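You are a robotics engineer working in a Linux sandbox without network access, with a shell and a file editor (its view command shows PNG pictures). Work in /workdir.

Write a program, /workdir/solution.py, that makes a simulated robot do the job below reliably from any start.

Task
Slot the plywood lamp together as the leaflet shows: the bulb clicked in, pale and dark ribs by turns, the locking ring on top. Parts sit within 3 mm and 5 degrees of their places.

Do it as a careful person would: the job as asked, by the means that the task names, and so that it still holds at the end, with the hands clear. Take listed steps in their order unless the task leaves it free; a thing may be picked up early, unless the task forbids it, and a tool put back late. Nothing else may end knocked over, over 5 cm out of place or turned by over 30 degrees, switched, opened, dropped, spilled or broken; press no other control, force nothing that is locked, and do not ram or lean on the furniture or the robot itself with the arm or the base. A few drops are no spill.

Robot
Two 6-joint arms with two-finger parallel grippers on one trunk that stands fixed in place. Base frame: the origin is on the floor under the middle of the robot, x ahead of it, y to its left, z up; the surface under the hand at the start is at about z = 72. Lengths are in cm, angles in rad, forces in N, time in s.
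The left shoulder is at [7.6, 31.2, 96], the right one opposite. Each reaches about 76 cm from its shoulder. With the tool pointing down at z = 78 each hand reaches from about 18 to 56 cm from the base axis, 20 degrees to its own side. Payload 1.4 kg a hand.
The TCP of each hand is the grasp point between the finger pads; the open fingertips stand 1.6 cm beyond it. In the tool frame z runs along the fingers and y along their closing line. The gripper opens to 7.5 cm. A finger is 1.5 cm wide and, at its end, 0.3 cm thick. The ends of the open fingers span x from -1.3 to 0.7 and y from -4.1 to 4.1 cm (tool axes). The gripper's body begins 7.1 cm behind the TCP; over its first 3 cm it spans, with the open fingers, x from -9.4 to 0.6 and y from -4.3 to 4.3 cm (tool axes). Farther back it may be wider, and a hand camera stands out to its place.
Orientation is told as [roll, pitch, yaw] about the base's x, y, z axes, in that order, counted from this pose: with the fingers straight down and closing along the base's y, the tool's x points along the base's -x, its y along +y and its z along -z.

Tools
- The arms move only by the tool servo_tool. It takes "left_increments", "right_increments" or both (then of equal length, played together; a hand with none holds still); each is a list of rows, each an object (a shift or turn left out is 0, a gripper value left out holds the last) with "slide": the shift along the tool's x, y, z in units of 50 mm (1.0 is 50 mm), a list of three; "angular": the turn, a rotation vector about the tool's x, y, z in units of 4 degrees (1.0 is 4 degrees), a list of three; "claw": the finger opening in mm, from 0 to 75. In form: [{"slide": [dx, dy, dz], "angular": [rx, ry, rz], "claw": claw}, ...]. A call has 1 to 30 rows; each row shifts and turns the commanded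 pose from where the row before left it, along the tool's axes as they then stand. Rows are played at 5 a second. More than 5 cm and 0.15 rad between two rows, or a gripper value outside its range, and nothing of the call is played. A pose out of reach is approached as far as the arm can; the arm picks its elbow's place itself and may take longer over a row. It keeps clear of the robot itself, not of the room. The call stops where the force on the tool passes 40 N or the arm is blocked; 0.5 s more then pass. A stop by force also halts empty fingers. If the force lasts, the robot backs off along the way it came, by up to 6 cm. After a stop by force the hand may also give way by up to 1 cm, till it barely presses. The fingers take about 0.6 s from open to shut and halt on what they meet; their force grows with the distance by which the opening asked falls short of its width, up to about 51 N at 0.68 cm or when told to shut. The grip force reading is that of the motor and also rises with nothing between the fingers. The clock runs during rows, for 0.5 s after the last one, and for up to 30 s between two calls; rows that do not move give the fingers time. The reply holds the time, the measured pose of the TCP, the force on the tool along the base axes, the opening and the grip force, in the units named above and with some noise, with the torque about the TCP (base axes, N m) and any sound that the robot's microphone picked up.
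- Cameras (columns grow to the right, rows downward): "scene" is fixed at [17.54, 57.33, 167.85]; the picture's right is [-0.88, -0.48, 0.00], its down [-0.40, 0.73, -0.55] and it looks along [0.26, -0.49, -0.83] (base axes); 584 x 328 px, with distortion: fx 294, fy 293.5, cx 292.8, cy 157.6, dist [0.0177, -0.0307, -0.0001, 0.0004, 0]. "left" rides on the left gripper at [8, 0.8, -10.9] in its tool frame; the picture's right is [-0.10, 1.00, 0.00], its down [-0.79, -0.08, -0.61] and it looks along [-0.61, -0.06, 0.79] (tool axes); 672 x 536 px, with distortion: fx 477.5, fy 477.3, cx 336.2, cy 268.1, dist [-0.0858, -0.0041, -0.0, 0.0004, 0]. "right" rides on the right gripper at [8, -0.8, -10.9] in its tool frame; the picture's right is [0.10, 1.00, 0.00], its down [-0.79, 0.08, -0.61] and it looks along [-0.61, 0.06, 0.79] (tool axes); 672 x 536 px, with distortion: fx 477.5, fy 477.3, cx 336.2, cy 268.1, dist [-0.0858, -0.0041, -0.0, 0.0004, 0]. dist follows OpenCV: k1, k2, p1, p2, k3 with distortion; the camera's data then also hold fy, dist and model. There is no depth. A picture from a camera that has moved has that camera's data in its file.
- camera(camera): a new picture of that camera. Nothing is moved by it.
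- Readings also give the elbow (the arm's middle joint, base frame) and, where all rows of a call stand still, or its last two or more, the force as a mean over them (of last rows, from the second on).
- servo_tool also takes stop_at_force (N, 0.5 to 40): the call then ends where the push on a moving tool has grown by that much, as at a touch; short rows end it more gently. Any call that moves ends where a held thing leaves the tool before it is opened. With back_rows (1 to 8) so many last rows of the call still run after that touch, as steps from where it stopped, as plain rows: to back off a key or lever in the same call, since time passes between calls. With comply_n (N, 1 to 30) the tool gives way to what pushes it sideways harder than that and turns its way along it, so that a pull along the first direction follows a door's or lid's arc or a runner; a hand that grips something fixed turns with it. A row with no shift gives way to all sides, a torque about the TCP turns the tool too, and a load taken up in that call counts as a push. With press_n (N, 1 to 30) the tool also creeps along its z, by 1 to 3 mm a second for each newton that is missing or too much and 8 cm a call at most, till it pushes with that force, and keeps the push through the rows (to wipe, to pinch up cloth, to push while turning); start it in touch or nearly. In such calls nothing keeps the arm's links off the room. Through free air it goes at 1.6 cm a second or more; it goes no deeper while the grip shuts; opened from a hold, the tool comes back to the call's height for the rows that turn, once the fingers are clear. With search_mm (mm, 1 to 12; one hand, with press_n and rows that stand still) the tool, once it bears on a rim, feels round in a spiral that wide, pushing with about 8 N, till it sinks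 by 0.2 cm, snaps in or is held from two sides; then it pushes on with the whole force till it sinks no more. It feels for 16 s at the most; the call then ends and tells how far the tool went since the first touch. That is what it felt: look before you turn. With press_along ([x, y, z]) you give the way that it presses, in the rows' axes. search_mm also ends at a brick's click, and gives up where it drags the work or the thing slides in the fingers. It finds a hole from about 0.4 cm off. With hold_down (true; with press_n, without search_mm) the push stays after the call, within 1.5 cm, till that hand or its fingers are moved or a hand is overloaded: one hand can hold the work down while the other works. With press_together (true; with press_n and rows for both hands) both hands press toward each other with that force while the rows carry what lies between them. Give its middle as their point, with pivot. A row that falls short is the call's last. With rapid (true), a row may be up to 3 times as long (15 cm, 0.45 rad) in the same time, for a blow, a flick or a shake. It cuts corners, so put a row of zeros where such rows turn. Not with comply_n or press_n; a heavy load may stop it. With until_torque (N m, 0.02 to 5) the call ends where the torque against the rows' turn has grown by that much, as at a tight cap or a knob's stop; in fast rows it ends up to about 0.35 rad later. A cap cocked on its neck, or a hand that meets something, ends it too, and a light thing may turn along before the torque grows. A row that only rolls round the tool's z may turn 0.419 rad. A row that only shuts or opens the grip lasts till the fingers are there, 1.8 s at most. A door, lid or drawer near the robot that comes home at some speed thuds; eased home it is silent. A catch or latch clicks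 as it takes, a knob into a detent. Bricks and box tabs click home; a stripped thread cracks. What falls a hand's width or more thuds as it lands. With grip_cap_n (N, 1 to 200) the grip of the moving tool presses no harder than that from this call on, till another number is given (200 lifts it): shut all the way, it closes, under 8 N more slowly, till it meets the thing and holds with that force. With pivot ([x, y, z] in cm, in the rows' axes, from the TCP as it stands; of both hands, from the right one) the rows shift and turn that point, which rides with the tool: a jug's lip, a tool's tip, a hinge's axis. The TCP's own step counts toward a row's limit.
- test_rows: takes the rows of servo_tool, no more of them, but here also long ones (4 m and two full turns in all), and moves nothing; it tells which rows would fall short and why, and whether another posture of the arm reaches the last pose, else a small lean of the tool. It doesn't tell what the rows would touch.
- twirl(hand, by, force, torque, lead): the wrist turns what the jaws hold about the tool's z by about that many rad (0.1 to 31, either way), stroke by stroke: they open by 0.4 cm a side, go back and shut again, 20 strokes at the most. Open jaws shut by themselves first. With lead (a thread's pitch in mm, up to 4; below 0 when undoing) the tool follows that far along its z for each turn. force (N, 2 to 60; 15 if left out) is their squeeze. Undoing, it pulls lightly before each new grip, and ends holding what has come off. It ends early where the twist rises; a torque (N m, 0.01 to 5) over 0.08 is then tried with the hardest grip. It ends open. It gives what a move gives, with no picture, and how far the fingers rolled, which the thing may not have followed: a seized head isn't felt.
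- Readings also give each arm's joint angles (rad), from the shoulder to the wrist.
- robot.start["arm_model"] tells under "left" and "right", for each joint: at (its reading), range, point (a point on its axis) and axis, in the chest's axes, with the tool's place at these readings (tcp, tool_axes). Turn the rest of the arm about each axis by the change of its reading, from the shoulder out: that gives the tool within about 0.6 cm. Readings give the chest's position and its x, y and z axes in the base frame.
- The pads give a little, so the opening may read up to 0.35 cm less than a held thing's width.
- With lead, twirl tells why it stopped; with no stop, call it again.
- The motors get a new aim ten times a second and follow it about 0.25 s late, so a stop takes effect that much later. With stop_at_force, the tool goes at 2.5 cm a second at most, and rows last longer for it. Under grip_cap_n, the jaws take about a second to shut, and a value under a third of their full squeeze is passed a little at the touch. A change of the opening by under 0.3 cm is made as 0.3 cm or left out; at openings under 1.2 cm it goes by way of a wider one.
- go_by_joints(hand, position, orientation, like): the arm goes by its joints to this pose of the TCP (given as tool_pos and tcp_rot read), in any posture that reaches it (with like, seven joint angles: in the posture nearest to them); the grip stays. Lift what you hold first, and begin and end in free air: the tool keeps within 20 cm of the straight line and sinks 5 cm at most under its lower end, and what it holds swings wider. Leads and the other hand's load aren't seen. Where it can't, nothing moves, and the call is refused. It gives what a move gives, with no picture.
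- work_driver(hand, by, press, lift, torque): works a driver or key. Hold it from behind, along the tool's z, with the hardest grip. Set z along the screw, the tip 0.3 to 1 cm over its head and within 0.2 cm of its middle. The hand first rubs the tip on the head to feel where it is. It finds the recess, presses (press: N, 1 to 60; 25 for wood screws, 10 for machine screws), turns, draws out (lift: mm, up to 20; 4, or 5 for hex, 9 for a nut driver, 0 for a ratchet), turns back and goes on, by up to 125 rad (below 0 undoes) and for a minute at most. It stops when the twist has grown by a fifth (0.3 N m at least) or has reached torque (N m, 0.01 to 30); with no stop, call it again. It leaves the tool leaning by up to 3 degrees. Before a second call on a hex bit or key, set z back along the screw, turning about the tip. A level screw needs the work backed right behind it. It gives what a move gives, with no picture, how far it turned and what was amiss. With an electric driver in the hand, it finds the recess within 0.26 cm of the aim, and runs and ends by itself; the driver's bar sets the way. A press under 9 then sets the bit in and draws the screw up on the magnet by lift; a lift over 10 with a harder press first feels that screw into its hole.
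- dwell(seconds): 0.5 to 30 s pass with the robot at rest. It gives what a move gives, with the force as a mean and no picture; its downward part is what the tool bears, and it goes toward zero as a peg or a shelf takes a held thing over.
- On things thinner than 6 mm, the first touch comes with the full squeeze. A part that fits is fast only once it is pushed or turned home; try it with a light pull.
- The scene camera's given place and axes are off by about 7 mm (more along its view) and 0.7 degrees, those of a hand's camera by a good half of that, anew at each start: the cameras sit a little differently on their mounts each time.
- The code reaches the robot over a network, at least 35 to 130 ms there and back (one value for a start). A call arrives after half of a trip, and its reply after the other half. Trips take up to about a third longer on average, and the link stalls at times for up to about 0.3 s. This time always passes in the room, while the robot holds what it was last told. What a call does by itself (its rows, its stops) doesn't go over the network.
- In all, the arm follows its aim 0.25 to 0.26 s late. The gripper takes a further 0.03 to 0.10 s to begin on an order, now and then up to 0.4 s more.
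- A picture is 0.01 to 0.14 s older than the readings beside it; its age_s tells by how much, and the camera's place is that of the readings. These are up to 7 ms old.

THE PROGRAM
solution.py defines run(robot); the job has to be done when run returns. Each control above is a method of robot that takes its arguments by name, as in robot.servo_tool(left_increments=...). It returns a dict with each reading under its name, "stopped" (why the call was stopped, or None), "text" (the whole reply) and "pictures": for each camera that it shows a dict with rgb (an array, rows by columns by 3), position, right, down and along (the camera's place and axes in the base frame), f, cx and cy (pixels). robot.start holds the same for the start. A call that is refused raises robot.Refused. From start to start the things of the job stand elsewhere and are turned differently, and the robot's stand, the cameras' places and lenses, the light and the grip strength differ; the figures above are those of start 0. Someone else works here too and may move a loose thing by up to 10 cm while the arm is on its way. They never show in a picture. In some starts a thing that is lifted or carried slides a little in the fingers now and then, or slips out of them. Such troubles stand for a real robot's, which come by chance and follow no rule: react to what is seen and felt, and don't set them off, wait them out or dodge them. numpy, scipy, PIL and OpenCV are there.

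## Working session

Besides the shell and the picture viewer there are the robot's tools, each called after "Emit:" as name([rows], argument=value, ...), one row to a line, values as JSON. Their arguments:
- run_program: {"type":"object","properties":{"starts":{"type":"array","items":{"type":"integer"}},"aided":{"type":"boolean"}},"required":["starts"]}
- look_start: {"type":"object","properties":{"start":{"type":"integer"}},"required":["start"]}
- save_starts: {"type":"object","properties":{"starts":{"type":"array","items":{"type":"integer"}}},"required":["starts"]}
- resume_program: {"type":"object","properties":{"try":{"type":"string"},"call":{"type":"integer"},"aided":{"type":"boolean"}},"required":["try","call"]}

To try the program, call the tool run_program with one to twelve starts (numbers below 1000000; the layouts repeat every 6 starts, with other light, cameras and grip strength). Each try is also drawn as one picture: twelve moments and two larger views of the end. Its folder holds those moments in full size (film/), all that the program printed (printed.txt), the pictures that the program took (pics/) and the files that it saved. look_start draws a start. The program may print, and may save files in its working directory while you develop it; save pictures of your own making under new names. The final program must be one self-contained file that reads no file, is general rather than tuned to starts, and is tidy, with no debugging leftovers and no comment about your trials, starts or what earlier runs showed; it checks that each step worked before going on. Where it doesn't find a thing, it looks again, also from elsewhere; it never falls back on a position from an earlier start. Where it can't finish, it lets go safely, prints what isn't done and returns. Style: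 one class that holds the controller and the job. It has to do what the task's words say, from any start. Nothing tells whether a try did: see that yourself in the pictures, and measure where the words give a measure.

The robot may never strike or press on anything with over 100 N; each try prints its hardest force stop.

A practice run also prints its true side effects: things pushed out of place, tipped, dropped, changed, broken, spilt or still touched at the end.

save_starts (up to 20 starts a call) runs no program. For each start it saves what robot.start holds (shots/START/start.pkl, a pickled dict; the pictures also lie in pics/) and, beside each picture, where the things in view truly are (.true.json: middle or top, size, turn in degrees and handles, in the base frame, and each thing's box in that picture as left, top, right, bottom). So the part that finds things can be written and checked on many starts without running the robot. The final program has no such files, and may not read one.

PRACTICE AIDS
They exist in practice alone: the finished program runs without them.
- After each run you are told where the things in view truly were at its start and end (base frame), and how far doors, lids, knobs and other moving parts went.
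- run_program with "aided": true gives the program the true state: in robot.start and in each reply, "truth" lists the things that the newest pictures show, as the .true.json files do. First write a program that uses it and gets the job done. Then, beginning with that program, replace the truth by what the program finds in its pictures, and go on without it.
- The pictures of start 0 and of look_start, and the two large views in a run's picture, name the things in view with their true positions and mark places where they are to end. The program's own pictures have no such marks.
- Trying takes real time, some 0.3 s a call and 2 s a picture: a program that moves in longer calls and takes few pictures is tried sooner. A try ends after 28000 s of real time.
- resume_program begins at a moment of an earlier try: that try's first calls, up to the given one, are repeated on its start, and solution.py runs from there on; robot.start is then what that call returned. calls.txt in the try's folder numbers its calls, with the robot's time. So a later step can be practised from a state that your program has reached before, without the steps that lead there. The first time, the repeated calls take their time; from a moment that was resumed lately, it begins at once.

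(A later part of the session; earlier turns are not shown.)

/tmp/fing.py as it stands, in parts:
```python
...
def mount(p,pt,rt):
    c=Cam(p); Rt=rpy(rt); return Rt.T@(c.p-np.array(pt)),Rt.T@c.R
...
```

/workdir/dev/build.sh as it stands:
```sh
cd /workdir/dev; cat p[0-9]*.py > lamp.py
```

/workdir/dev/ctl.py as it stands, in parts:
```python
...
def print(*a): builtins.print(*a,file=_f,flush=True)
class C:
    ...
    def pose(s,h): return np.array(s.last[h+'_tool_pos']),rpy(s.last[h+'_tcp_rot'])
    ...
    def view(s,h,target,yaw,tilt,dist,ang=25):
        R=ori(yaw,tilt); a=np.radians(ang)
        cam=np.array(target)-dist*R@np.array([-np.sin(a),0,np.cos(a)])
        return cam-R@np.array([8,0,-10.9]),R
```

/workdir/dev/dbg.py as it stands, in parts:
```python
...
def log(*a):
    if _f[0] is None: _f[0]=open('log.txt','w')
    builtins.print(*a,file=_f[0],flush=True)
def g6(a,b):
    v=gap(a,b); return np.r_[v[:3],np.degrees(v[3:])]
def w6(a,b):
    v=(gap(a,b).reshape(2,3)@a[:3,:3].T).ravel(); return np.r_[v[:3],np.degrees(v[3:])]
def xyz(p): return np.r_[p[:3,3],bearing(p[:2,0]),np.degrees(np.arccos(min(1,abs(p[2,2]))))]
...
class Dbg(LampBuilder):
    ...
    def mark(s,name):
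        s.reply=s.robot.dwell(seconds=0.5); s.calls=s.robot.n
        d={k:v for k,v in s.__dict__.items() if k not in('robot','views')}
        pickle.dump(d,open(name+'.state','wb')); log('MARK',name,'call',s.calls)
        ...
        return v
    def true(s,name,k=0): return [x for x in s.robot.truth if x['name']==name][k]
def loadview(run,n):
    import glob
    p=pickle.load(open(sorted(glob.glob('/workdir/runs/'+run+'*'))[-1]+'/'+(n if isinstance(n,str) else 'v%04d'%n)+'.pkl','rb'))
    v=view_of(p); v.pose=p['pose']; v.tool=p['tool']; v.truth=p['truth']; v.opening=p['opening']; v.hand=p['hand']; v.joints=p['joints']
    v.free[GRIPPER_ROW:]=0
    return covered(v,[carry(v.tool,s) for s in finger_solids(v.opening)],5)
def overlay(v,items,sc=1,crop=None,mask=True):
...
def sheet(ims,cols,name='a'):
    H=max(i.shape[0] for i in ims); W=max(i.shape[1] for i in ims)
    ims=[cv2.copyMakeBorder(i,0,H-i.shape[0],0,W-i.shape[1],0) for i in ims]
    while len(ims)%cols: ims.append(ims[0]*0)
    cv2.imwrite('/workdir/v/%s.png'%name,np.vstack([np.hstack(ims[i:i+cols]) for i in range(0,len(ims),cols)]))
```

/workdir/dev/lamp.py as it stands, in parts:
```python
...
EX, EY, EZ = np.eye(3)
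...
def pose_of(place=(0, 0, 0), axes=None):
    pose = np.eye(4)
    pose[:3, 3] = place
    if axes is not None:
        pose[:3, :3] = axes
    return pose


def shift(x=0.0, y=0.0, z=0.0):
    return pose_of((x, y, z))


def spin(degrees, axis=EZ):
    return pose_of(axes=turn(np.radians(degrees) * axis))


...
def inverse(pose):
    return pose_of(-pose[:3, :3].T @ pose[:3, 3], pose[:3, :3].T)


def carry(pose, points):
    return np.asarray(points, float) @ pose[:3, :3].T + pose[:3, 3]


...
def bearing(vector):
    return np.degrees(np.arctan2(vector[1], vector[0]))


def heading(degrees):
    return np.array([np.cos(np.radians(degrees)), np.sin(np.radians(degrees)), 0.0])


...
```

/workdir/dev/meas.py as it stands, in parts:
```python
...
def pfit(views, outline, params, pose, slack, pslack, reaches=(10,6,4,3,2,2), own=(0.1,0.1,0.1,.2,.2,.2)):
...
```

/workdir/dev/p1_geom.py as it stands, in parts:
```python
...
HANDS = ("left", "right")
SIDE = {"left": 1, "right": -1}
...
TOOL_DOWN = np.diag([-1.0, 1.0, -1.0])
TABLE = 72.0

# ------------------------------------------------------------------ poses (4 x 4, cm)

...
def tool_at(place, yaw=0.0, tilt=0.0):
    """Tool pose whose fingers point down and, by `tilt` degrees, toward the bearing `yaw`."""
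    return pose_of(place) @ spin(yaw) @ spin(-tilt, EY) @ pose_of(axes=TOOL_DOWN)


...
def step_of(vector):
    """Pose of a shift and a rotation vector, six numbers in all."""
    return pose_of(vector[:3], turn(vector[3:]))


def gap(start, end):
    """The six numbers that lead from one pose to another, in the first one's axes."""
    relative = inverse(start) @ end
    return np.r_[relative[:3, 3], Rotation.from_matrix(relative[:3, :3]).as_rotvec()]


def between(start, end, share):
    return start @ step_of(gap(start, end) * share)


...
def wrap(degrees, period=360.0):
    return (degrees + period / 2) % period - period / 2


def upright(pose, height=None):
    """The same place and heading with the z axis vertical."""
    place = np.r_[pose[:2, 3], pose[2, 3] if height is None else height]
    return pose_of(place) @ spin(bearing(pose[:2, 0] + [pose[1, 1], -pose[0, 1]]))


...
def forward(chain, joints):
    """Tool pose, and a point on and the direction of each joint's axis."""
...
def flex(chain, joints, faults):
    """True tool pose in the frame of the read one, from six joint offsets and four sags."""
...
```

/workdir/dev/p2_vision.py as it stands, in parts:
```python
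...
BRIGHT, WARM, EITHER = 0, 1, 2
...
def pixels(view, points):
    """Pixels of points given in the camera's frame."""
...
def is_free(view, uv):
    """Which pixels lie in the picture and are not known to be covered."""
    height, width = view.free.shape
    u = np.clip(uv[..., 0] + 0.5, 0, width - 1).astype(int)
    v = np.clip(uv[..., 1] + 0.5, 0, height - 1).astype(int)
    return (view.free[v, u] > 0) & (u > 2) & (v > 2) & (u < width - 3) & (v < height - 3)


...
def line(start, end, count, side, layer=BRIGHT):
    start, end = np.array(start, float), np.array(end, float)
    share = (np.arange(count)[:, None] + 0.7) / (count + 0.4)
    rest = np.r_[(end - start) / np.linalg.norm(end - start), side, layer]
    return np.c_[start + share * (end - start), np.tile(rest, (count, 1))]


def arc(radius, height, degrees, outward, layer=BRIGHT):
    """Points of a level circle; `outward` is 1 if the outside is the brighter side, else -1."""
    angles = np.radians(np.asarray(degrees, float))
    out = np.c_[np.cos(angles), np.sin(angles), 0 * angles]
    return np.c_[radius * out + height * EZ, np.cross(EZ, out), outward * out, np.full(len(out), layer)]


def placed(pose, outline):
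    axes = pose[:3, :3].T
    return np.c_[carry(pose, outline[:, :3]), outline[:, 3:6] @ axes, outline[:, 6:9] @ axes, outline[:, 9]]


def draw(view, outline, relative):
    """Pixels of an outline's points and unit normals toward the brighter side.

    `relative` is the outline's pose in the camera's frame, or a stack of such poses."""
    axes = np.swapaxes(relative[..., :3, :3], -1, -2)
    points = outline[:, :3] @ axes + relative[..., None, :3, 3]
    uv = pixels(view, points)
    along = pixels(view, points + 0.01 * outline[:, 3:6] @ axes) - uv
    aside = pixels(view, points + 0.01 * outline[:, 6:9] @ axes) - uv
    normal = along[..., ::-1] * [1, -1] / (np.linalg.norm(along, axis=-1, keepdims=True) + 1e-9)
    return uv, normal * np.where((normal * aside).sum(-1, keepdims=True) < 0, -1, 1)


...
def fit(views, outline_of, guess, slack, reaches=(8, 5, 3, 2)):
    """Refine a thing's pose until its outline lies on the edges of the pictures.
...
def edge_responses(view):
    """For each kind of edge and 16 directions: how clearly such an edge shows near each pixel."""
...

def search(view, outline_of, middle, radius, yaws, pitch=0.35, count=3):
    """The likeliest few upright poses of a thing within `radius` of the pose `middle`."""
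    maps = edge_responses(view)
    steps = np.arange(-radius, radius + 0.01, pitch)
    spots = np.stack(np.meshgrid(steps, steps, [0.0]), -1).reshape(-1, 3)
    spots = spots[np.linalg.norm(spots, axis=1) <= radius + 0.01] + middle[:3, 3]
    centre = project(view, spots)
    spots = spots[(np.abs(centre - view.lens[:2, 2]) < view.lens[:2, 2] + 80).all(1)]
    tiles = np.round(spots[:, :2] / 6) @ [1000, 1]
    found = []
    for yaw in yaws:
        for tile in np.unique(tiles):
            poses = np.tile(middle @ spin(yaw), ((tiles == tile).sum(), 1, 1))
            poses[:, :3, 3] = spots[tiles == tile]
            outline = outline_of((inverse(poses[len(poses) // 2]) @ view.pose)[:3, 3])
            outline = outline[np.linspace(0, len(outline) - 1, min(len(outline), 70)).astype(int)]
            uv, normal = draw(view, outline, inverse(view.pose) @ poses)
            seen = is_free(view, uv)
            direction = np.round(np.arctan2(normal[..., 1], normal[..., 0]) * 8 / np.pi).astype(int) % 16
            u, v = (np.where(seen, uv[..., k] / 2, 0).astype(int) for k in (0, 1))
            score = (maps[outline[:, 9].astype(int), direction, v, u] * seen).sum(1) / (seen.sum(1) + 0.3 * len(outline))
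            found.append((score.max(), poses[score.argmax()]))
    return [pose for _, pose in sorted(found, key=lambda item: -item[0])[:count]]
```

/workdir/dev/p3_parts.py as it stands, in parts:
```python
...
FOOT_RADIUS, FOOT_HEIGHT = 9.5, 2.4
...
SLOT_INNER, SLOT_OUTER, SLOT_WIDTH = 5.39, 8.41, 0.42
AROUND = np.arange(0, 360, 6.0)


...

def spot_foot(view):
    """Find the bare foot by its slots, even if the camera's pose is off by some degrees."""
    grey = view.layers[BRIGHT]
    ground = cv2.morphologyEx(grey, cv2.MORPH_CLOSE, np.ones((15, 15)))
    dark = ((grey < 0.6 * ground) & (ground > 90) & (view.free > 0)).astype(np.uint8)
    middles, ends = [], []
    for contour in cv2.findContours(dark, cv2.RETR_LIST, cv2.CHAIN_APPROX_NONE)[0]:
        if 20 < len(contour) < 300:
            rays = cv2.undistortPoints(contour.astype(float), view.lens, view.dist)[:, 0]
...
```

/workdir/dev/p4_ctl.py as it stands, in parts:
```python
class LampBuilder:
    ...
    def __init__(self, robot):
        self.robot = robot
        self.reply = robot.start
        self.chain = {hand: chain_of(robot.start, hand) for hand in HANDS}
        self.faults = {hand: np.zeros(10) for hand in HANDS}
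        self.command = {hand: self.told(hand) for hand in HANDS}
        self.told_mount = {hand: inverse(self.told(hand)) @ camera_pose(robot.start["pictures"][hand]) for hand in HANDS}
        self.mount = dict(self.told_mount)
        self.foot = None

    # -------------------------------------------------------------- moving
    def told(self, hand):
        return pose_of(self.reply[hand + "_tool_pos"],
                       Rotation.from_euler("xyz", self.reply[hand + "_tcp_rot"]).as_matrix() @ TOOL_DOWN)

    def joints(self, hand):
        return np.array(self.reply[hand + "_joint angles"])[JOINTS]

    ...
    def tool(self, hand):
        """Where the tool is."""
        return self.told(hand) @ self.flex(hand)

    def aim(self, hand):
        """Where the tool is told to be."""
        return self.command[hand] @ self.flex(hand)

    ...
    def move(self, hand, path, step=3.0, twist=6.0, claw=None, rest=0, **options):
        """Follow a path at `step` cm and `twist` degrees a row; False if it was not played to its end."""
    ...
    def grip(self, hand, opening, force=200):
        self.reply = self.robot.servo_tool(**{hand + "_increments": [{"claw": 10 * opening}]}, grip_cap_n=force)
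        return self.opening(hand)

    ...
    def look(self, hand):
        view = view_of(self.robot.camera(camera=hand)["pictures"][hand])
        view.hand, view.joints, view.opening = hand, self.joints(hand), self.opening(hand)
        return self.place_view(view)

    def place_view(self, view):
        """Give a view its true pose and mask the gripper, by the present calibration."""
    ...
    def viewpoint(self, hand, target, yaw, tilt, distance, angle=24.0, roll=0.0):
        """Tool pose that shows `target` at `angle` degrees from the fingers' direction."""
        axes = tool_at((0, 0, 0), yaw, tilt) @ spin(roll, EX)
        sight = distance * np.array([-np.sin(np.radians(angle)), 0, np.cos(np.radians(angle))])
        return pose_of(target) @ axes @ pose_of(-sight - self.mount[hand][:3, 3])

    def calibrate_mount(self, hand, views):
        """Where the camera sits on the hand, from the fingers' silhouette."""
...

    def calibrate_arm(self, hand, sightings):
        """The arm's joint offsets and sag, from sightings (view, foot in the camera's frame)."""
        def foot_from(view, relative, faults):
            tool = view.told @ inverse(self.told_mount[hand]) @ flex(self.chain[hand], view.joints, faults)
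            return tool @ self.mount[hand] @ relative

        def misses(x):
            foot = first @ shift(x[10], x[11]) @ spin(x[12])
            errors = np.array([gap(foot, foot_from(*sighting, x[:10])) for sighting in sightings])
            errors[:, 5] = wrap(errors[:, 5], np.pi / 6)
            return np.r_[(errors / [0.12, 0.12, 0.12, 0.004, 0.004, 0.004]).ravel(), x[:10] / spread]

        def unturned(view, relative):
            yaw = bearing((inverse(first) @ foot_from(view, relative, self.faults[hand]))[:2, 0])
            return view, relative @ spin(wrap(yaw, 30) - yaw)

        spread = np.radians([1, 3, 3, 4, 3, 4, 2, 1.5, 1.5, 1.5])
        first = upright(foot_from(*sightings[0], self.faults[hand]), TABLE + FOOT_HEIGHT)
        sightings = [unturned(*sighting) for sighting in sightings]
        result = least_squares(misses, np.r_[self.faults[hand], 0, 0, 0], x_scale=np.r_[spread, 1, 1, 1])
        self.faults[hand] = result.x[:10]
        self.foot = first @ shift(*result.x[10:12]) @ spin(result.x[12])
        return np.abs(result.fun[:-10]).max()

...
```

View /workdir/v/a.png

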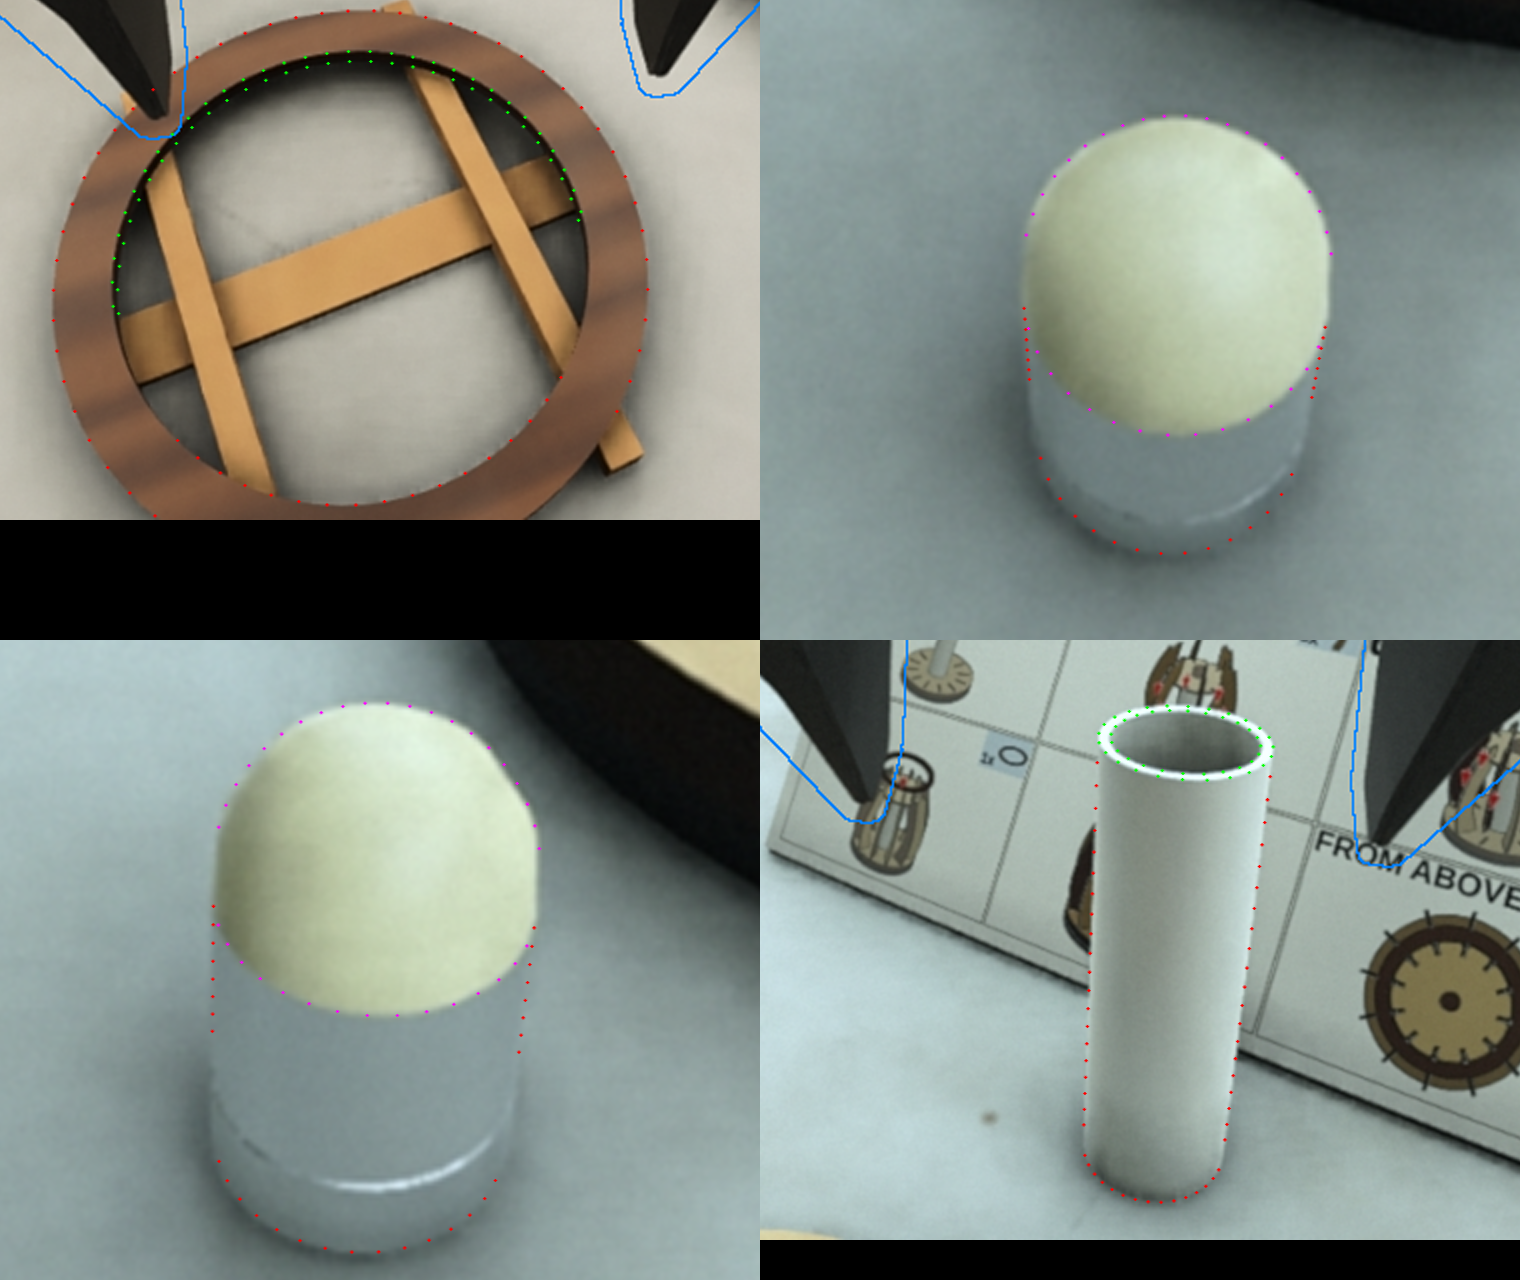

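```bash
cd /workdir
python3 - <<'E'
s=open('dev/p3_parts.py').read()
s=s.replace('''AROUND = np.arange(0, 360, 6.0)
''','''BULB_RADIUS, BULB_HEIGHT = 1.4, 4.7
TUBE_RADIUS, TUBE_BORE, TUBE_LENGTH = 2.5, 2.15, 16.0
WHEEL_RADIUS, WHEEL_DISC, WHEEL_PLUG = 6.5, 0.6, 0.8
KNOB_RADIUS, KNOB_HEIGHT = 1.08, 2.0
RING_OUTER, RING_INNER, RING_THICKNESS = 8.3, 6.67, 0.6
RACK_HEIGHT, RACK_PITCH = 2.0, 3.6
RACK_BACK, RACK_FRONT, RACK_END = 3.85, 10.8, 11.6
RIB_THICKNESS = 0.4
# A rib's corners as distance from the lamp's axis and height above the foot.
RIB_OUTER = [(9.2, 0), (9.85, 2.2), (10.3, 4.4), (10.5, 6.7), (10.25, 9.3), (9.6, 12), (8.2, 15.75)]
RIB_INNER = [(5.4, 17.4), (5.4, 13.5), (6.8, 10.5), (7.5, 6.7), (6.9, 3), (5.4, 0)]
RIB_CORNERS = np.array(RIB_OUTER + [(6.6, 15.75), (6.6, 16.6), (6.2, 17.4)] + RIB_INNER)
AROUND = np.arange(0, 360, 6.0)
''')
s=s.replace('''def spot_foot(view):''','''def flanks(radius, low, high, eye, count, layer=EITHER):
    """The two sides of an upright cylinder's silhouette."""
    half = np.degrees(np.arccos(min(radius / np.hypot(*eye[:2]), 1)))
    outs = [heading(bearing(eye) + half), heading(bearing(eye) - half)]
    return np.vstack([line(radius * out + low * EZ, radius * out + high * EZ, count, out, layer) for out in outs])


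def bulb_outline(eye):
    """The bulb's frame lies in the middle of its underside."""
    middle = (BULB_HEIGHT - BULB_RADIUS) * EZ
    distance = np.linalg.norm(eye - middle)
    toward, side = (eye - middle) / distance, heading(bearing(eye) + 90)
    angles = np.radians(np.arange(-84, 85, 7.0))[:, None]
    out = np.cos(angles) * np.cross(toward, side) + np.sin(angles) * side
    lean = BULB_RADIUS / distance
    dome = np.c_[middle + BULB_RADIUS * (lean * toward + np.sqrt(1 - lean ** 2) * out), np.cross(toward, out), -out,
                 np.full(len(out), WARM)]
    return np.vstack([dome, arc(BULB_RADIUS, 2.95, bearing(eye) + np.arange(-70, 71, 7), -1, WARM)])


def tube_outline(eye):
    """The tube's frame lies in the middle of its upper end."""
    pieces = [flanks(TUBE_RADIUS, -TUBE_LENGTH + 0.3, -0.3, eye, 20),
              arc(TUBE_RADIUS, -TUBE_LENGTH, bearing(eye) + np.arange(-60, 61, 10), 1, EITHER)]
    if eye[2] > 0.2 * np.hypot(*eye[:2]):
        return np.vstack(pieces + [arc(TUBE_RADIUS, 0, AROUND[::2], -1), arc(TUBE_BORE, 0, AROUND[::2], 1)])
    return np.vstack(pieces + [arc(TUBE_RADIUS, 0, bearing(eye) + np.arange(-60, 61, 10), 1, EITHER)])


def wheel_outline(eye):
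    """The wheel's frame lies in the middle of its disc's top face, x along notch 0."""
    notch = [arc(5.15, 0, [0], -1, EITHER)]
    for side in (1, -1):
        notch += [line((5.15, 0.23 * side, 0), (6.08, 0.23 * side, 0), 3, side * EY, EITHER),
                  line((6.08, 0.23 * side, 0), (6.48, 0.45 * side, 0), 1, side * EY, EITHER)]
    notch = np.vstack(notch)
    pieces = [placed(spin(30 * k), notch) for k in range(12)]
    for k in range(12):
        layer = BRIGHT if heading(30 * k + 15) @ eye > WHEEL_RADIUS + 2 else WARM
        pieces.append(arc(WHEEL_RADIUS, 0, 30 * k + np.arange(7, 24, 4), -1, layer))
    return np.vstack(pieces + [flanks(KNOB_RADIUS, 0.2, KNOB_HEIGHT - 0.4, eye, 4, BRIGHT),
                               arc(KNOB_RADIUS, 0, bearing(eye) + np.arange(-60, 61, 20), 1)])


def ring_outline(eye):
    """The ring's frame lies in the middle of its top face."""
    nearness = np.array([heading(angle) @ eye for angle in AROUND])
    return np.vstack([arc(RING_OUTER, 0, AROUND[nearness < RING_OUTER], -1, WARM),
                      arc(RING_OUTER, 0, AROUND[nearness > RING_OUTER + 4], -1),
                      arc(RING_INNER, 0, AROUND[nearness > RING_INNER], 1, WARM),
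                      arc(RING_INNER, 0, AROUND[nearness < RING_INNER - 4], 1)])


def rib_outline(eye):
    """A rib's frame is that of the foot with the rib in slot 0; a rack's that of a rib in its middle."""
    half, pieces = RIB_THICKNESS / 2, []
    corners = np.insert(RIB_CORNERS, 1, 0, axis=1)
    for start, end in zip(corners, corners[1:]):
        out = np.cross(EY, end - start)
        count = int(np.linalg.norm(end - start) / 0.5 + 0.5)
        for side in (1, -1):
            faces_eye, face_shows = out @ (eye - start) > 0, side * eye[1] > half
            if faces_eye or face_shows:
                brighter = side * EY if faces_eye else out
                pieces.append(line(start + side * half * EY, end + side * half * EY, count, brighter))
    return np.vstack(pieces)


def rack_outline(eye):
    front = [(RACK_FRONT, -RACK_END, 0), (RACK_FRONT, RACK_END, 0)]
    pieces = [line(*front, 24, -EX), line(*(np.array(front) - RACK_HEIGHT * EZ), 12, EX),
              line((RACK_BACK, -RACK_END, 0), (RACK_BACK, RACK_END, 0), 18, EX, WARM)]
    for side in (1, -1):
        pieces.append(line((RACK_BACK, side * RACK_END, 0), (RACK_FRONT, side * RACK_END, 0), 8, -side * EY, WARM))
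        pieces.append(line((RACK_FRONT, side * RACK_END, 0), (RACK_FRONT, side * RACK_END, -RACK_HEIGHT), 3, side * EY))
    return np.vstack(pieces)


def spot_foot(view):''')
open('dev/p3_parts.py','w').write(s)
s=open('dev/p2_vision.py').read()
i=s.index('def search(')
s=s[:i]+'''def search(view, outline_of, middle, radius, yaws=(0,), pitch=0.35, count=3):
    """The likeliest few poses of a thing within `radius` of the pose `middle`, turned by one of `yaws`."""
    maps = edge_responses(view)
    steps = pitch * np.arange(-(radius // pitch), radius // pitch + 1)
    spots = np.stack(np.meshgrid(steps, steps, [0.0]), -1).reshape(-1, 3)
    spots = spots[np.linalg.norm(spots, axis=1) <= radius]
    to_camera = inverse(view.pose) @ middle
    seen_at = carry(to_camera, spots)
    spots = spots[(np.abs(seen_at[:, :2]) < 0.8 * seen_at[:, 2:] + 8).all(1)]
    tiles = np.round(spots[:, :2] / 7) @ [1000, 1]
    found = []
    for tile in np.unique(tiles):
        group = spots[tiles == tile]
        centre = group.mean(0)
        offsets = ((group - centre) @ to_camera[:3, :3].T).astype(np.float32)
        for yaw in yaws:
            relative = to_camera @ pose_of(centre) @ spin(yaw)
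            outline = outline_of(inverse(relative)[:3, 3])
            outline = outline[np.linspace(0, len(outline) - 1, min(len(outline), 80)).astype(int)]
            normal = draw(view, outline, relative)[1]
            direction = np.round(np.arctan2(normal[:, 1], normal[:, 0]) * 8 / np.pi).astype(int) % 16
            uv = pixels(view, carry(relative, outline[:, :3]).astype(np.float32) + offsets[:, None])
            seen = is_free(view, uv)
            u, v = (np.where(seen, uv[..., k] / 2, 0).astype(int) for k in (0, 1))
            score = (maps[outline[:, 9].astype(int), direction, v, u] * seen).sum(1) / (seen.sum(1) + 0.3 * len(outline))
            found.append((score.max(), middle @ pose_of(group[score.argmax()]) @ spin(yaw)))
    return [pose for _, pose in sorted(found, key=lambda item: -item[0])[:count]]
'''
s=s.replace('''    """Pixels of an outline's points and unit normals toward the brighter side.

    `relative` is the outline's pose in the camera's frame, or a stack of such poses."""
    axes = np.swapaxes(relative[..., :3, :3], -1, -2)
    points = outline[:, :3] @ axes + relative[..., None, :3, 3]
''','''    """Pixels and unit normals (toward the brighter side) of an outline posed in the camera's frame."""
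    axes = relative[:3, :3].T
    points = carry(relative, outline[:, :3])
''')
open('dev/p2_vision.py','w').write(s)
E
sh dev/build.sh; cat > /tmp/w/m3.py <<'E'
import sys; sys.path.insert(0,'/workdir/dev')
from meas import *
import lamp
def rack(p,eye):
    lamp.RACK_BACK,lamp.RACK_FRONT,lamp.RACK_END,lamp.RIB_THICKNESS=p[:4]
    pcs=[rack_outline(eye)]
    c=np.array(RIB_OUTER); c[:,0]=p[4:11]; c[-1,1]=p[11]
    c=np.insert(c,1,0,axis=1)
    for k in range(6):
        y=3.6*(k-2.5)
        for a,b in zip(c,c[1:]):
            for s in(1,-1):
                if p[12]>0 or s*(eye[1]-y)<0.5: pcs.append(line(a+(y+s*p[3]/2)*EY,b+(y+s*p[3]/2)*EY,5,s*EY))
    return np.vstack(pcs)
ims=[]
for names,c,yaw,pale in((('rack1','rack2'),(54.7,25.45),167,1),(('rack3','rack4'),(52.9,-31.3),-172,-1)):
    vs=[loadview('006',n) for n in names]
    g=pose_of([*c,74])@spin(yaw)@shift(-7.95)
    t=time.time(); g=search(vs[0],rack_outline,g,40,range(-40,41,4))[0]; print(xyz(g@shift(7.95)),time.time()-t)
    p0=[3.85,10.8,11.6,.4]+[r for r,h in RIB_OUTER]+[15.75,pale]
    g=fit(vs,rack_outline,g,(1,1,1,1,1,3)).pose
    p,P=pfit(vs,rack,p0,g,(1,1,1,1,1,3),[.3,.3,.3,.1,.01]+[.3]*6+[.01,.001],reaches=(6,4,3,2,2),own=(.3,.3,.3,.5,.5,.5))
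    ims+=[overlay(v,[(lambda e:rack(p,e),q)],1.5,(130,0,480,430)) for v,q in zip(vs,P)][1:]
sheet(ims,2)
E
python3 /tmp/w/m3.py
```

```text
[ 53.81  27.81  74.   167.     0.  ] 3.6783623695373535
params [3.522, 10.686, 12.13, 0.405, 9.201, 9.935, 10.294, 10.36, 10.068, 9.392, 8.049, 15.75, 1.0] pose [ 63.    25.85  72.65 168.33   0.35] hits 317 / 779 med 0.24
[  52.16  -31.05   74.   -172.      0.  ] 6.933140754699707
params [3.72, 10.61, 12.268, 0.538, 9.2, 9.214, 10.282, 10.459, 10.441, 10.157, 8.131, 15.75, -1.0] pose [  61.11  -29.95   73.3  -171.96    1.68] hits 134 / 447 med 0.12
```

View /workdir/v/a.png

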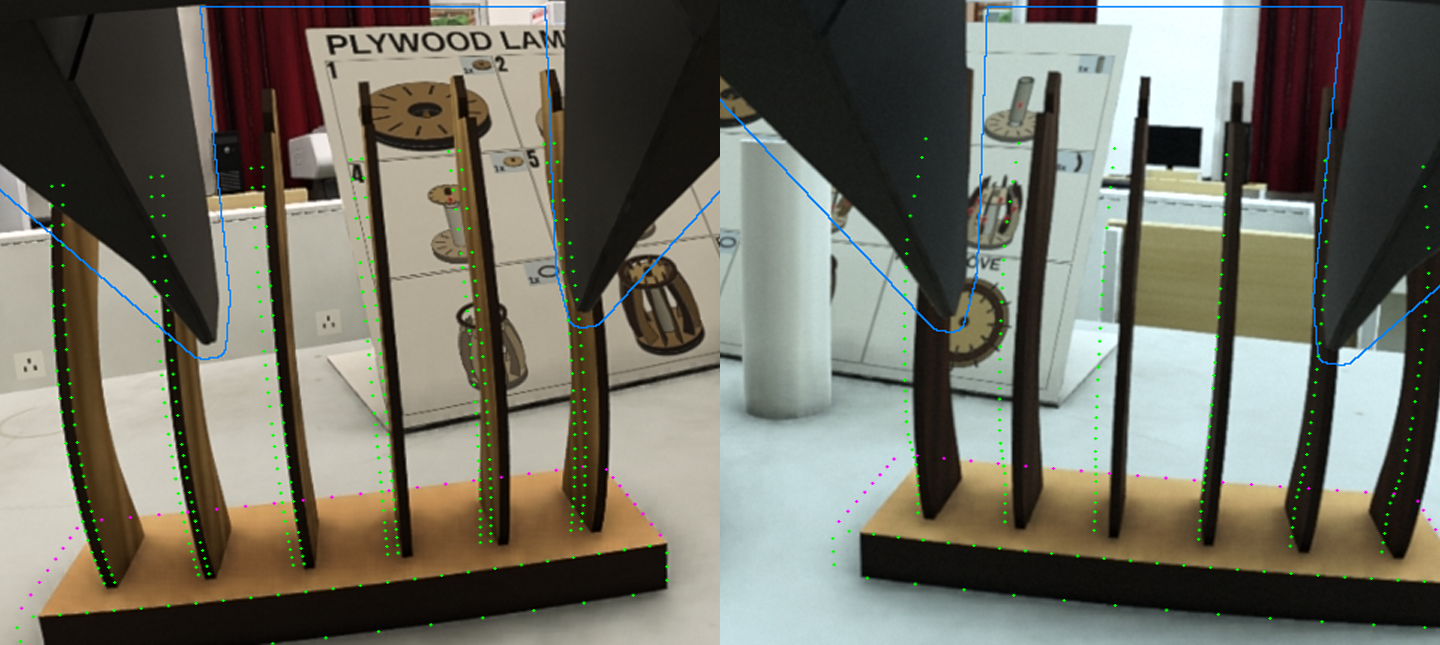

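```bash
cd /workdir; cat > /tmp/w/m3.py <<'E'
import sys; sys.path.insert(0,'/workdir/dev')
from meas import *
import lamp
def ribs(p,eye):
    pcs=[]
    c=np.array(RIB_OUTER); c[:,0]=p[4:11]; c[-1,1]=p[11]
    c=np.insert(c,1,0,axis=1)
    for k in range(6):
        y=3.6*(k-2.5)
        for a,b in zip(c,c[1:]):
            for s in(1,-1):
                if p[12]>0 or s*(eye[1]-y)<0.5: pcs.append(line(a+(y+s*p[3]/2)*EY,b+(y+s*p[3]/2)*EY,5,s*EY))
        if abs(eye[1]-y)<50: pcs.append(line((p[4],y-.15,0),(p[4],y+.15,0),2,EX))
    return np.vstack(pcs)
def rack(p,eye):
    lamp.RACK_BACK,lamp.RACK_FRONT,lamp.RACK_END=p[:3]
    return np.vstack([rack_outline(eye),ribs(p,eye)])
ims=[]
for names,c,yaw,pale in((('rack1','rack2'),(54.7,25.45),167,1),(('rack3','rack4'),(52.9,-31.3),-172,-1)):
    vs=[loadview('006',n) for n in names]
    g=pose_of([*c,74])@spin(yaw)@shift(-7.95)
    p0=[3.85,10.8,11.2,.4]+[r for r,h in RIB_OUTER]+[15.75,pale]
    for v in vs[::-1]:
        q=search(v,lambda e:ribs(p0,e),g,3,range(-4,5,1),.15)[0]; print(xyz(q@shift(7.95)))
    g=fit(vs,lambda e:ribs(p0,e),q,(1,1,.3,1,1,3)).pose;print(xyz(g@shift(7.95)))
    p,P=pfit(vs,rack,p0,g,(1,1,1,1,1,3),[.5,.5,.5,.1,.01]+[.3]*6+[.01,.001],reaches=(12,8,6,4,3,2,2),own=(.3,.3,.3,.5,.5,.5))
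    ims+=[overlay(v,[(lambda e:rack(p,e),q)],1.5,(130,0,480,430)) for v,q in zip(vs,P)][1:]
sheet(ims,2)
E
python3 /tmp/w/m3.py
```

```text
[ 54.02  27.17  74.   169.     0.  ]
[ 53.91  27.35  74.   169.     0.  ]
[ 54.05  27.24  73.44 168.82   1.44]
params [3.664, 10.613, 11.17, 0.388, 9.201, 9.993, 10.355, 10.42, 10.079, 9.399, 8.047, 15.75, 1.0] pose [ 61.8   25.62  73.46 168.39   0.47] hits 745 / 790 med 0.12
[  52.51  -31.69   74.   -175.      0.  ]
[  52.23  -31.81   74.   -169.      0.  ]
[  52.45  -31.76   73.74 -171.28    0.79]
params [3.722, 10.634, 11.138, 0.361, 9.201, 9.983, 10.305, 10.372, 10.055, 9.341, 8.007, 15.75, -1.0] pose [  60.32  -30.73   73.77 -171.7     0.79] hits 425 / 466 med 0.11
```

View /workdir/v/a.png

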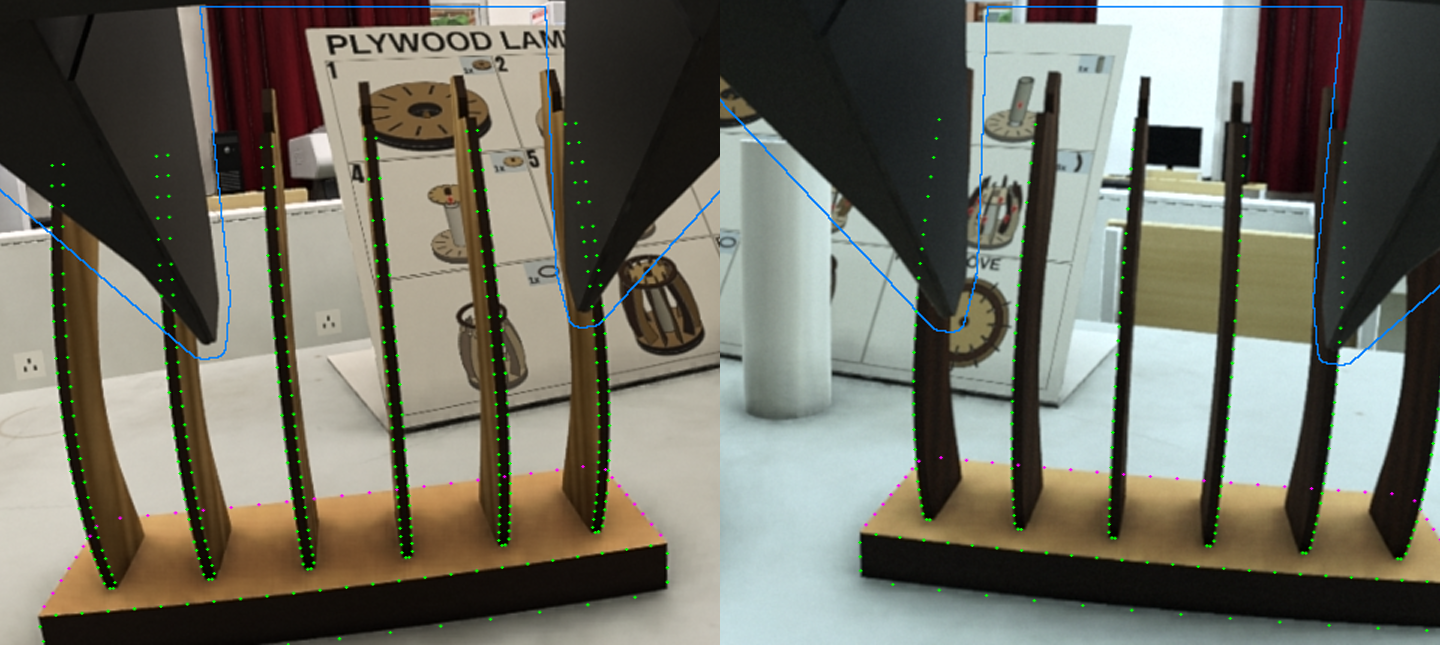

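```bash
cd /workdir; python3 - <<'E'
s=open('dev/p3_parts.py').read()
s=s.replace("RACK_BACK, RACK_FRONT, RACK_END = 3.85, 10.8, 11.6","RACK_BACK, RACK_FRONT, RACK_END = 3.7, 10.62, 11.15")
s=s.replace("[(9.2, 0), (9.85, 2.2), (10.3, 4.4), (10.5, 6.7), (10.25, 9.3), (9.6, 12), (8.2, 15.75)]","[(9.2, 0), (9.98, 2.2), (10.33, 4.4), (10.4, 6.7), (10.07, 9.3), (9.37, 12), (8.03, 15.75)]")
i=s.index('def rack_outline'); j=s.index('def spot_foot')
s=s[:i]+'''def rack_place(index):
    return shift(y=RACK_PITCH * (index - 2.5))


def rack_outline(eye, ribs=range(6)):
    pieces = [line((RACK_FRONT, -RACK_END, 0), (RACK_FRONT, RACK_END, 0), 40, -EX),
              line((RACK_BACK, -RACK_END, 0), (RACK_BACK, RACK_END, 0), 30, EX, WARM)]
    for side in (1, -1):
        corner = np.array([RACK_FRONT, side * RACK_END, 0])
        pieces.append(line((RACK_BACK, side * RACK_END, 0), corner, 16, -side * EY, WARM))
        pieces.append(line(corner, corner - RACK_HEIGHT * EZ, 6, side * EY))
    for index in ribs:
        place = rack_place(index)
        pieces.append(placed(place, rib_outline(eye - place[:3, 3])[::3]))
    return np.vstack(pieces)


'''+s[j:]
open('dev/p3_parts.py','w').write(s)
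s=open('dev/p4_ctl.py').read()
i=s.index('    def calibrate_arm')
s=s[:i]+'''    def calibrate_arms(self, sightings):
        """Both arms' joint offsets and sag, from sightings (view, foot in the camera's frame)."""
        def foot_from(view, relative, faults):
            hand = view.hand
            bend = flex(self.chain[hand], view.joints, faults[HANDS.index(hand)])
            return view.told @ inverse(self.told_mount[hand]) @ bend @ self.mount[hand] @ relative

        def misses(x):
            foot, faults = first @ shift(x[20], x[21]) @ spin(x[22]), x[:20].reshape(2, 10)
            errors = np.array([gap(foot, foot_from(*sighting, faults)) for sighting in sightings])
            return np.r_[(errors / [0.12, 0.12, 0.12, 0.004, 0.004, 0.004]).ravel(), x[:20] / spread]

        def unturned(view, relative):
            yaw = bearing((inverse(first) @ foot_from(view, relative, none))[:2, 0])
            return view, relative @ spin(wrap(yaw, 30) - yaw)

        spread, none = np.tile(np.radians([1.5, 3, 3, 4, 3, 4, 2, 1.5, 1.5, 1.5]), 2), np.zeros((2, 10))
        first = upright(foot_from(*sightings[0], none), TABLE + FOOT_HEIGHT)
        sightings = [unturned(*sighting) for sighting in sightings]
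        result = least_squares(misses, np.zeros(23), x_scale=np.r_[spread, 1, 1, 1])
        self.faults = dict(zip(HANDS, result.x[:20].reshape(2, 10)))
        self.foot = first @ shift(*result.x[20:22]) @ spin(result.x[22])
        return np.abs(result.fun[:-20]).max()

    def circle_foot(self, hand):
        """Look at the foot from several sides, above all parts; returns the views and sightings."""
        views, sightings = [], []
        for yaw, tilt, roll, angle in ((40, 12, 0, 22), (5, 12, 0, 22), (15, 25, 12, 18), (40, 30, 0, 14),
                                       (70, 20, -10, 18), (80, 12, 0, 22), (40, 18, 0, 30)):
            low, high = (self.viewpoint(hand, self.foot[:3, 3], -SIDE[hand] * yaw, tilt, distance, angle, SIDE[hand] * roll)
                         for distance in (20, 40))
            goal = between(low, high, (CLEAR - low[2, 3]) / (high[2, 3] - low[2, 3]))
            if self.move(hand, [goal], claw=7.5, rest=1):
                views.append(self.look(hand))
                foot = spot_foot(views[-1])
                if foot is not None:
                    sightings.append((views[-1], inverse(views[-1].pose) @ foot))
                    self.foot = upright(foot, TABLE + FOOT_HEIGHT)
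        return views, sightings

    def park(self, hand):
        self.move(hand, [self.raised(self.aim(hand)), tool_at((30, 42 * SIDE[hand], CLEAR + 2), 0, 10)])

    @staticmethod
    def raised(pose, height=CLEAR):
        return shift(z=max(0.0, height - pose[2, 3])) @ pose

    def calibrate(self):
        views, sightings = [], []
        self.park("right")
        for hand in HANDS:
            own_views, own_sightings = self.circle_foot(hand)
            self.calibrate_mount(hand, own_views)
            views, sightings = views + own_views, sightings + own_sightings
            self.park(hand)
        worst = self.calibrate_arms(sightings)
        return worst, len(sightings), [self.place_view(view) for view in views]

    def locate(self, view, outline_of, guess, slack, radius=0.0, yaws=(0,)):
        """Fit a thing to a view, after a search round the guess if a radius is given."""
        starts = search(view, outline_of, guess, radius, yaws) if radius else [guess]
        return max((fit([view], outline_of, start, slack) for start in starts), key=lambda result: result.hits)
'''
s=s.replace("        self.foot = None\n","        self.foot = shift(42, 0, TABLE + FOOT_HEIGHT)\n")
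open('dev/p4_ctl.py','w').write(s)
s=open('dev/p1_geom.py').read()
s=s.replace("TABLE = 72.0\n","TABLE = 72.0\nCLEAR = 95.0  # an empty hand at this height passes over every part\n")
open('dev/p1_geom.py','w').write(s)
s=open('dev/dbg.py').read()
s=s.replace('''    def true(s,name''','''    def jlag(s,hand,what=''):
        "joint lag (deg) and joint torque from the force reading"
        p,pts,ax=forward(s.chain[hand],s.joints(hand)); J=np.c_[np.cross(ax,p[:3,3]-pts),ax].T
        lag=np.linalg.solve(J,(gap(s.told(hand),s.command[hand]).reshape(2,3)@s.told(hand)[:3,:3].T).ravel())
        tau=J.T@np.r_[np.array(s.reply[hand+'_force'])/100,s.reply[hand+'_wrist_torque']]
        log('   J',what,np.degrees(lag),tau); return lag,tau
    def true(s,name''')
open('dev/dbg.py','w').write(s)
E
sh dev/build.sh
cat > solution.py <<'E'
import sys; sys.path.insert(0,'/workdir/dev')
from dbg import *
GRIP=tool_at((9.3,0,6.0),180,45)
def settle(c,h,goal,n=4):
    for i in range(n):
        miss=gap(c.tool(h),goal); log('   miss',w6(c.tool(h),goal)); c.jlag(h)
        c.move(h,[c.aim(h)@step_of(miss)],rest=2)
    log('   miss',w6(c.tool(h),goal))
def run(robot):
    c=Dbg(robot); c.verbose=False
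    t=time.time(); w,n,views=c.calibrate(); log(w,n,[np.degrees(c.faults[h]) for h in HANDS],xyz(c.foot),time.time()-t)
    c.mark('cal')
    h='left'
    P=lambda n,k=0:np.array(c.true(n,k)['centre'])
    rk=(P('pale rib',0)+P('pale rib',5))/2; rk[2]=74
    rack=pose_of(rk)@spin(c.true('pale rib')['yaw'])@shift(-7.9)
    g=c.viewpoint(h,carry(rack,[8,0,6]),bearing(rack[:2,0])+180,45,28,28)
    c.move(h,[c.raised(g),g],rest=1)
    r=c.locate(c.look(h),rack_outline,rack,(1,1,1,1,1,3),4,range(-4,5,2)); rack=r.pose; log('rack',xyz(rack@shift(7.9)),r.hits,r.share,rk)
    k=5; rib=rack@rack_place(k)
    c.move(h,[rib@GRIP@shift(z=-5)],rest=1,claw=1.8)
    r=c.locate(c.look(h),rack_outline,rack,(.5,.5,.5,1,1,1)); log('rack',g6(rack,r.pose),r.hits,r.share); rack=r.pose; rib=rack@rack_place(k)
    c.move(h,[rib@GRIP],step=1.5,rest=1)
    v=c.look(h); r=c.locate(v,rack_outline,rack,(.5,.5,.5,1,1,1)); log('rack',g6(rack,r.pose),r.hits,r.share); rack=r.pose; rib=rack@rack_place(k)
    r=c.locate(v,rib_outline,rib,(.03,.03,.02,1,.1,.3)); log('rib',g6(rib,r.pose),r.hits,r.share)
    settle(c,h,rib@GRIP)
    c.mark('pre'); c.verbose=True
    c.grip(h,0); c.jlag(h); log('   miss',w6(c.tool(h),rib@GRIP)); c.look(h,'gripped')
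    a=c.aim(h)
    for dz in(.5,1,1.5,2,3):
        c.move(h,[shift(z=dz)@a],step=.25,rest=2); c.jlag(h)
    c.look(h,'lifted'); log(c.true('pale rib',0),c.true('pale rib',5))
    held=inverse(GRIP)
    c.move(h,[rib@shift(8,0,5)@GRIP],step=1.5)
    yaw=wrap(bearing(c.foot[:2,0])-135,30)+135
    slot=pose_of(c.foot[:3,3])@spin(yaw); log('slot yaw',yaw)
    c.move(h,[slot@shift(4,0,5)@GRIP,slot@shift(0,0,5)@GRIP],rest=1); c.look(h,'hover5')
    c.mark('hover')
    c.verbose=False
    for name,z,d,tilt in(('side1',13,26,50),('side2',5,17,45)):
        g=c.viewpoint('right',carry(slot,[7.5,0,z]),yaw-90,tilt,d,30)
        c.move('right',[c.raised(g@shift(z=-5)),g],rest=1); c.look('right',name)
    log(c.true('pale rib',0),c.true('pale rib',5))
    c.move(h,[slot@shift(0,0,2)@GRIP],rest=1); c.look(h,'hover2'); c.look('right','side3')
    c.mark('hover2')
E
```

```text
(no output)
```

Emit:
run_program(starts=[0], aided=true)

```text
start 0: the program ran to its end; ended at 77 s after 63 calls; force stops 0; side effects: sl pale5 is still touched; picture: runs/007_start0/film.png
truly, at the start (base frame, cm): lamp foot middle [43.8, -4.6, 73.2], turned -92.0 degrees; diffuser tube middle [62.9, -6.5, 80.0], turned -101.0 degrees; notched wheel middle [36.1, -30.0, 73.7], turned -76.0 degrees; pale rib middle [56.8, 34.2, 81.9], turned 167.0 degrees; pale rib middle [56.0, 30.7, 81.9], turned 167.0 degrees; pale rib middle [55.1, 27.2, 81.9], turned 167.0 degrees; pale rib middle [54.3, 23.7, 81.9], turned 167.0 degrees; pale rib middle [53.5, 20.2, 81.9], turned 167.0 degrees; pale rib middle [52.7, 16.7, 81.9], turned 167.0 degrees; dark rib middle [51.6, -22.4, 81.9], turned -172.0 degrees; dark rib middle [52.1, -25.9, 81.9], turned -172.0 degrees; dark rib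 middle [52.7, -29.5, 81.9], turned -172.0 degrees; dark rib middle [53.2, -33.1, 81.9], turned -172.0 degrees; dark rib middle [53.7, -36.6, 81.9], turned -172.0 degrees; dark rib middle [54.2, -40.2, 81.9], turned -172.0 degrees; locking ring middle [34.5, 20.8, 73.3], turned -83.0 degrees
truly, at the end (base frame, cm): lamp foot middle [43.8, -4.6, 73.2], turned -92.0 degrees; diffuser tube middle [62.9, -6.5, 80.0], turned -101.0 degrees; notched wheel middle [36.1, -30.0, 73.7], turned -76.0 degrees; pale rib middle [56.7, 34.2, 81.9], turned 166.0 degrees; pale rib middle [55.9, 30.7, 81.9], turned 166.0 degrees; pale rib middle [55.0, 27.2, 81.9], turned 166.0 degrees; pale rib middle [54.1, 23.7, 81.9], turned 166.0 degrees; pale rib middle [53.2, 20.2, 81.9], turned 166.0 degrees; pale rib middle [37.4, 3.7, 82.7], turned 153.0 degrees; dark rib middle [51.6, -22.4, 81.9], turned -172.0 degrees; dark rib middle [52.1, -25.9, 81.9], turned -172.0 degrees; dark rib middle [52.7, -29.5, 81.9], turned -172.0 degrees; dark rib middle [53.2, -33.1, 81.9], turned -172.0 degrees; dark rib middle [53.7, -36.6, 81.9], turned -172.0 degrees; dark rib middle [54.2, -40.2, 81.9], turned -172.0 degrees; locking ring middle [34.5, 20.8, 73.3], turned -83.0 degrees
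```

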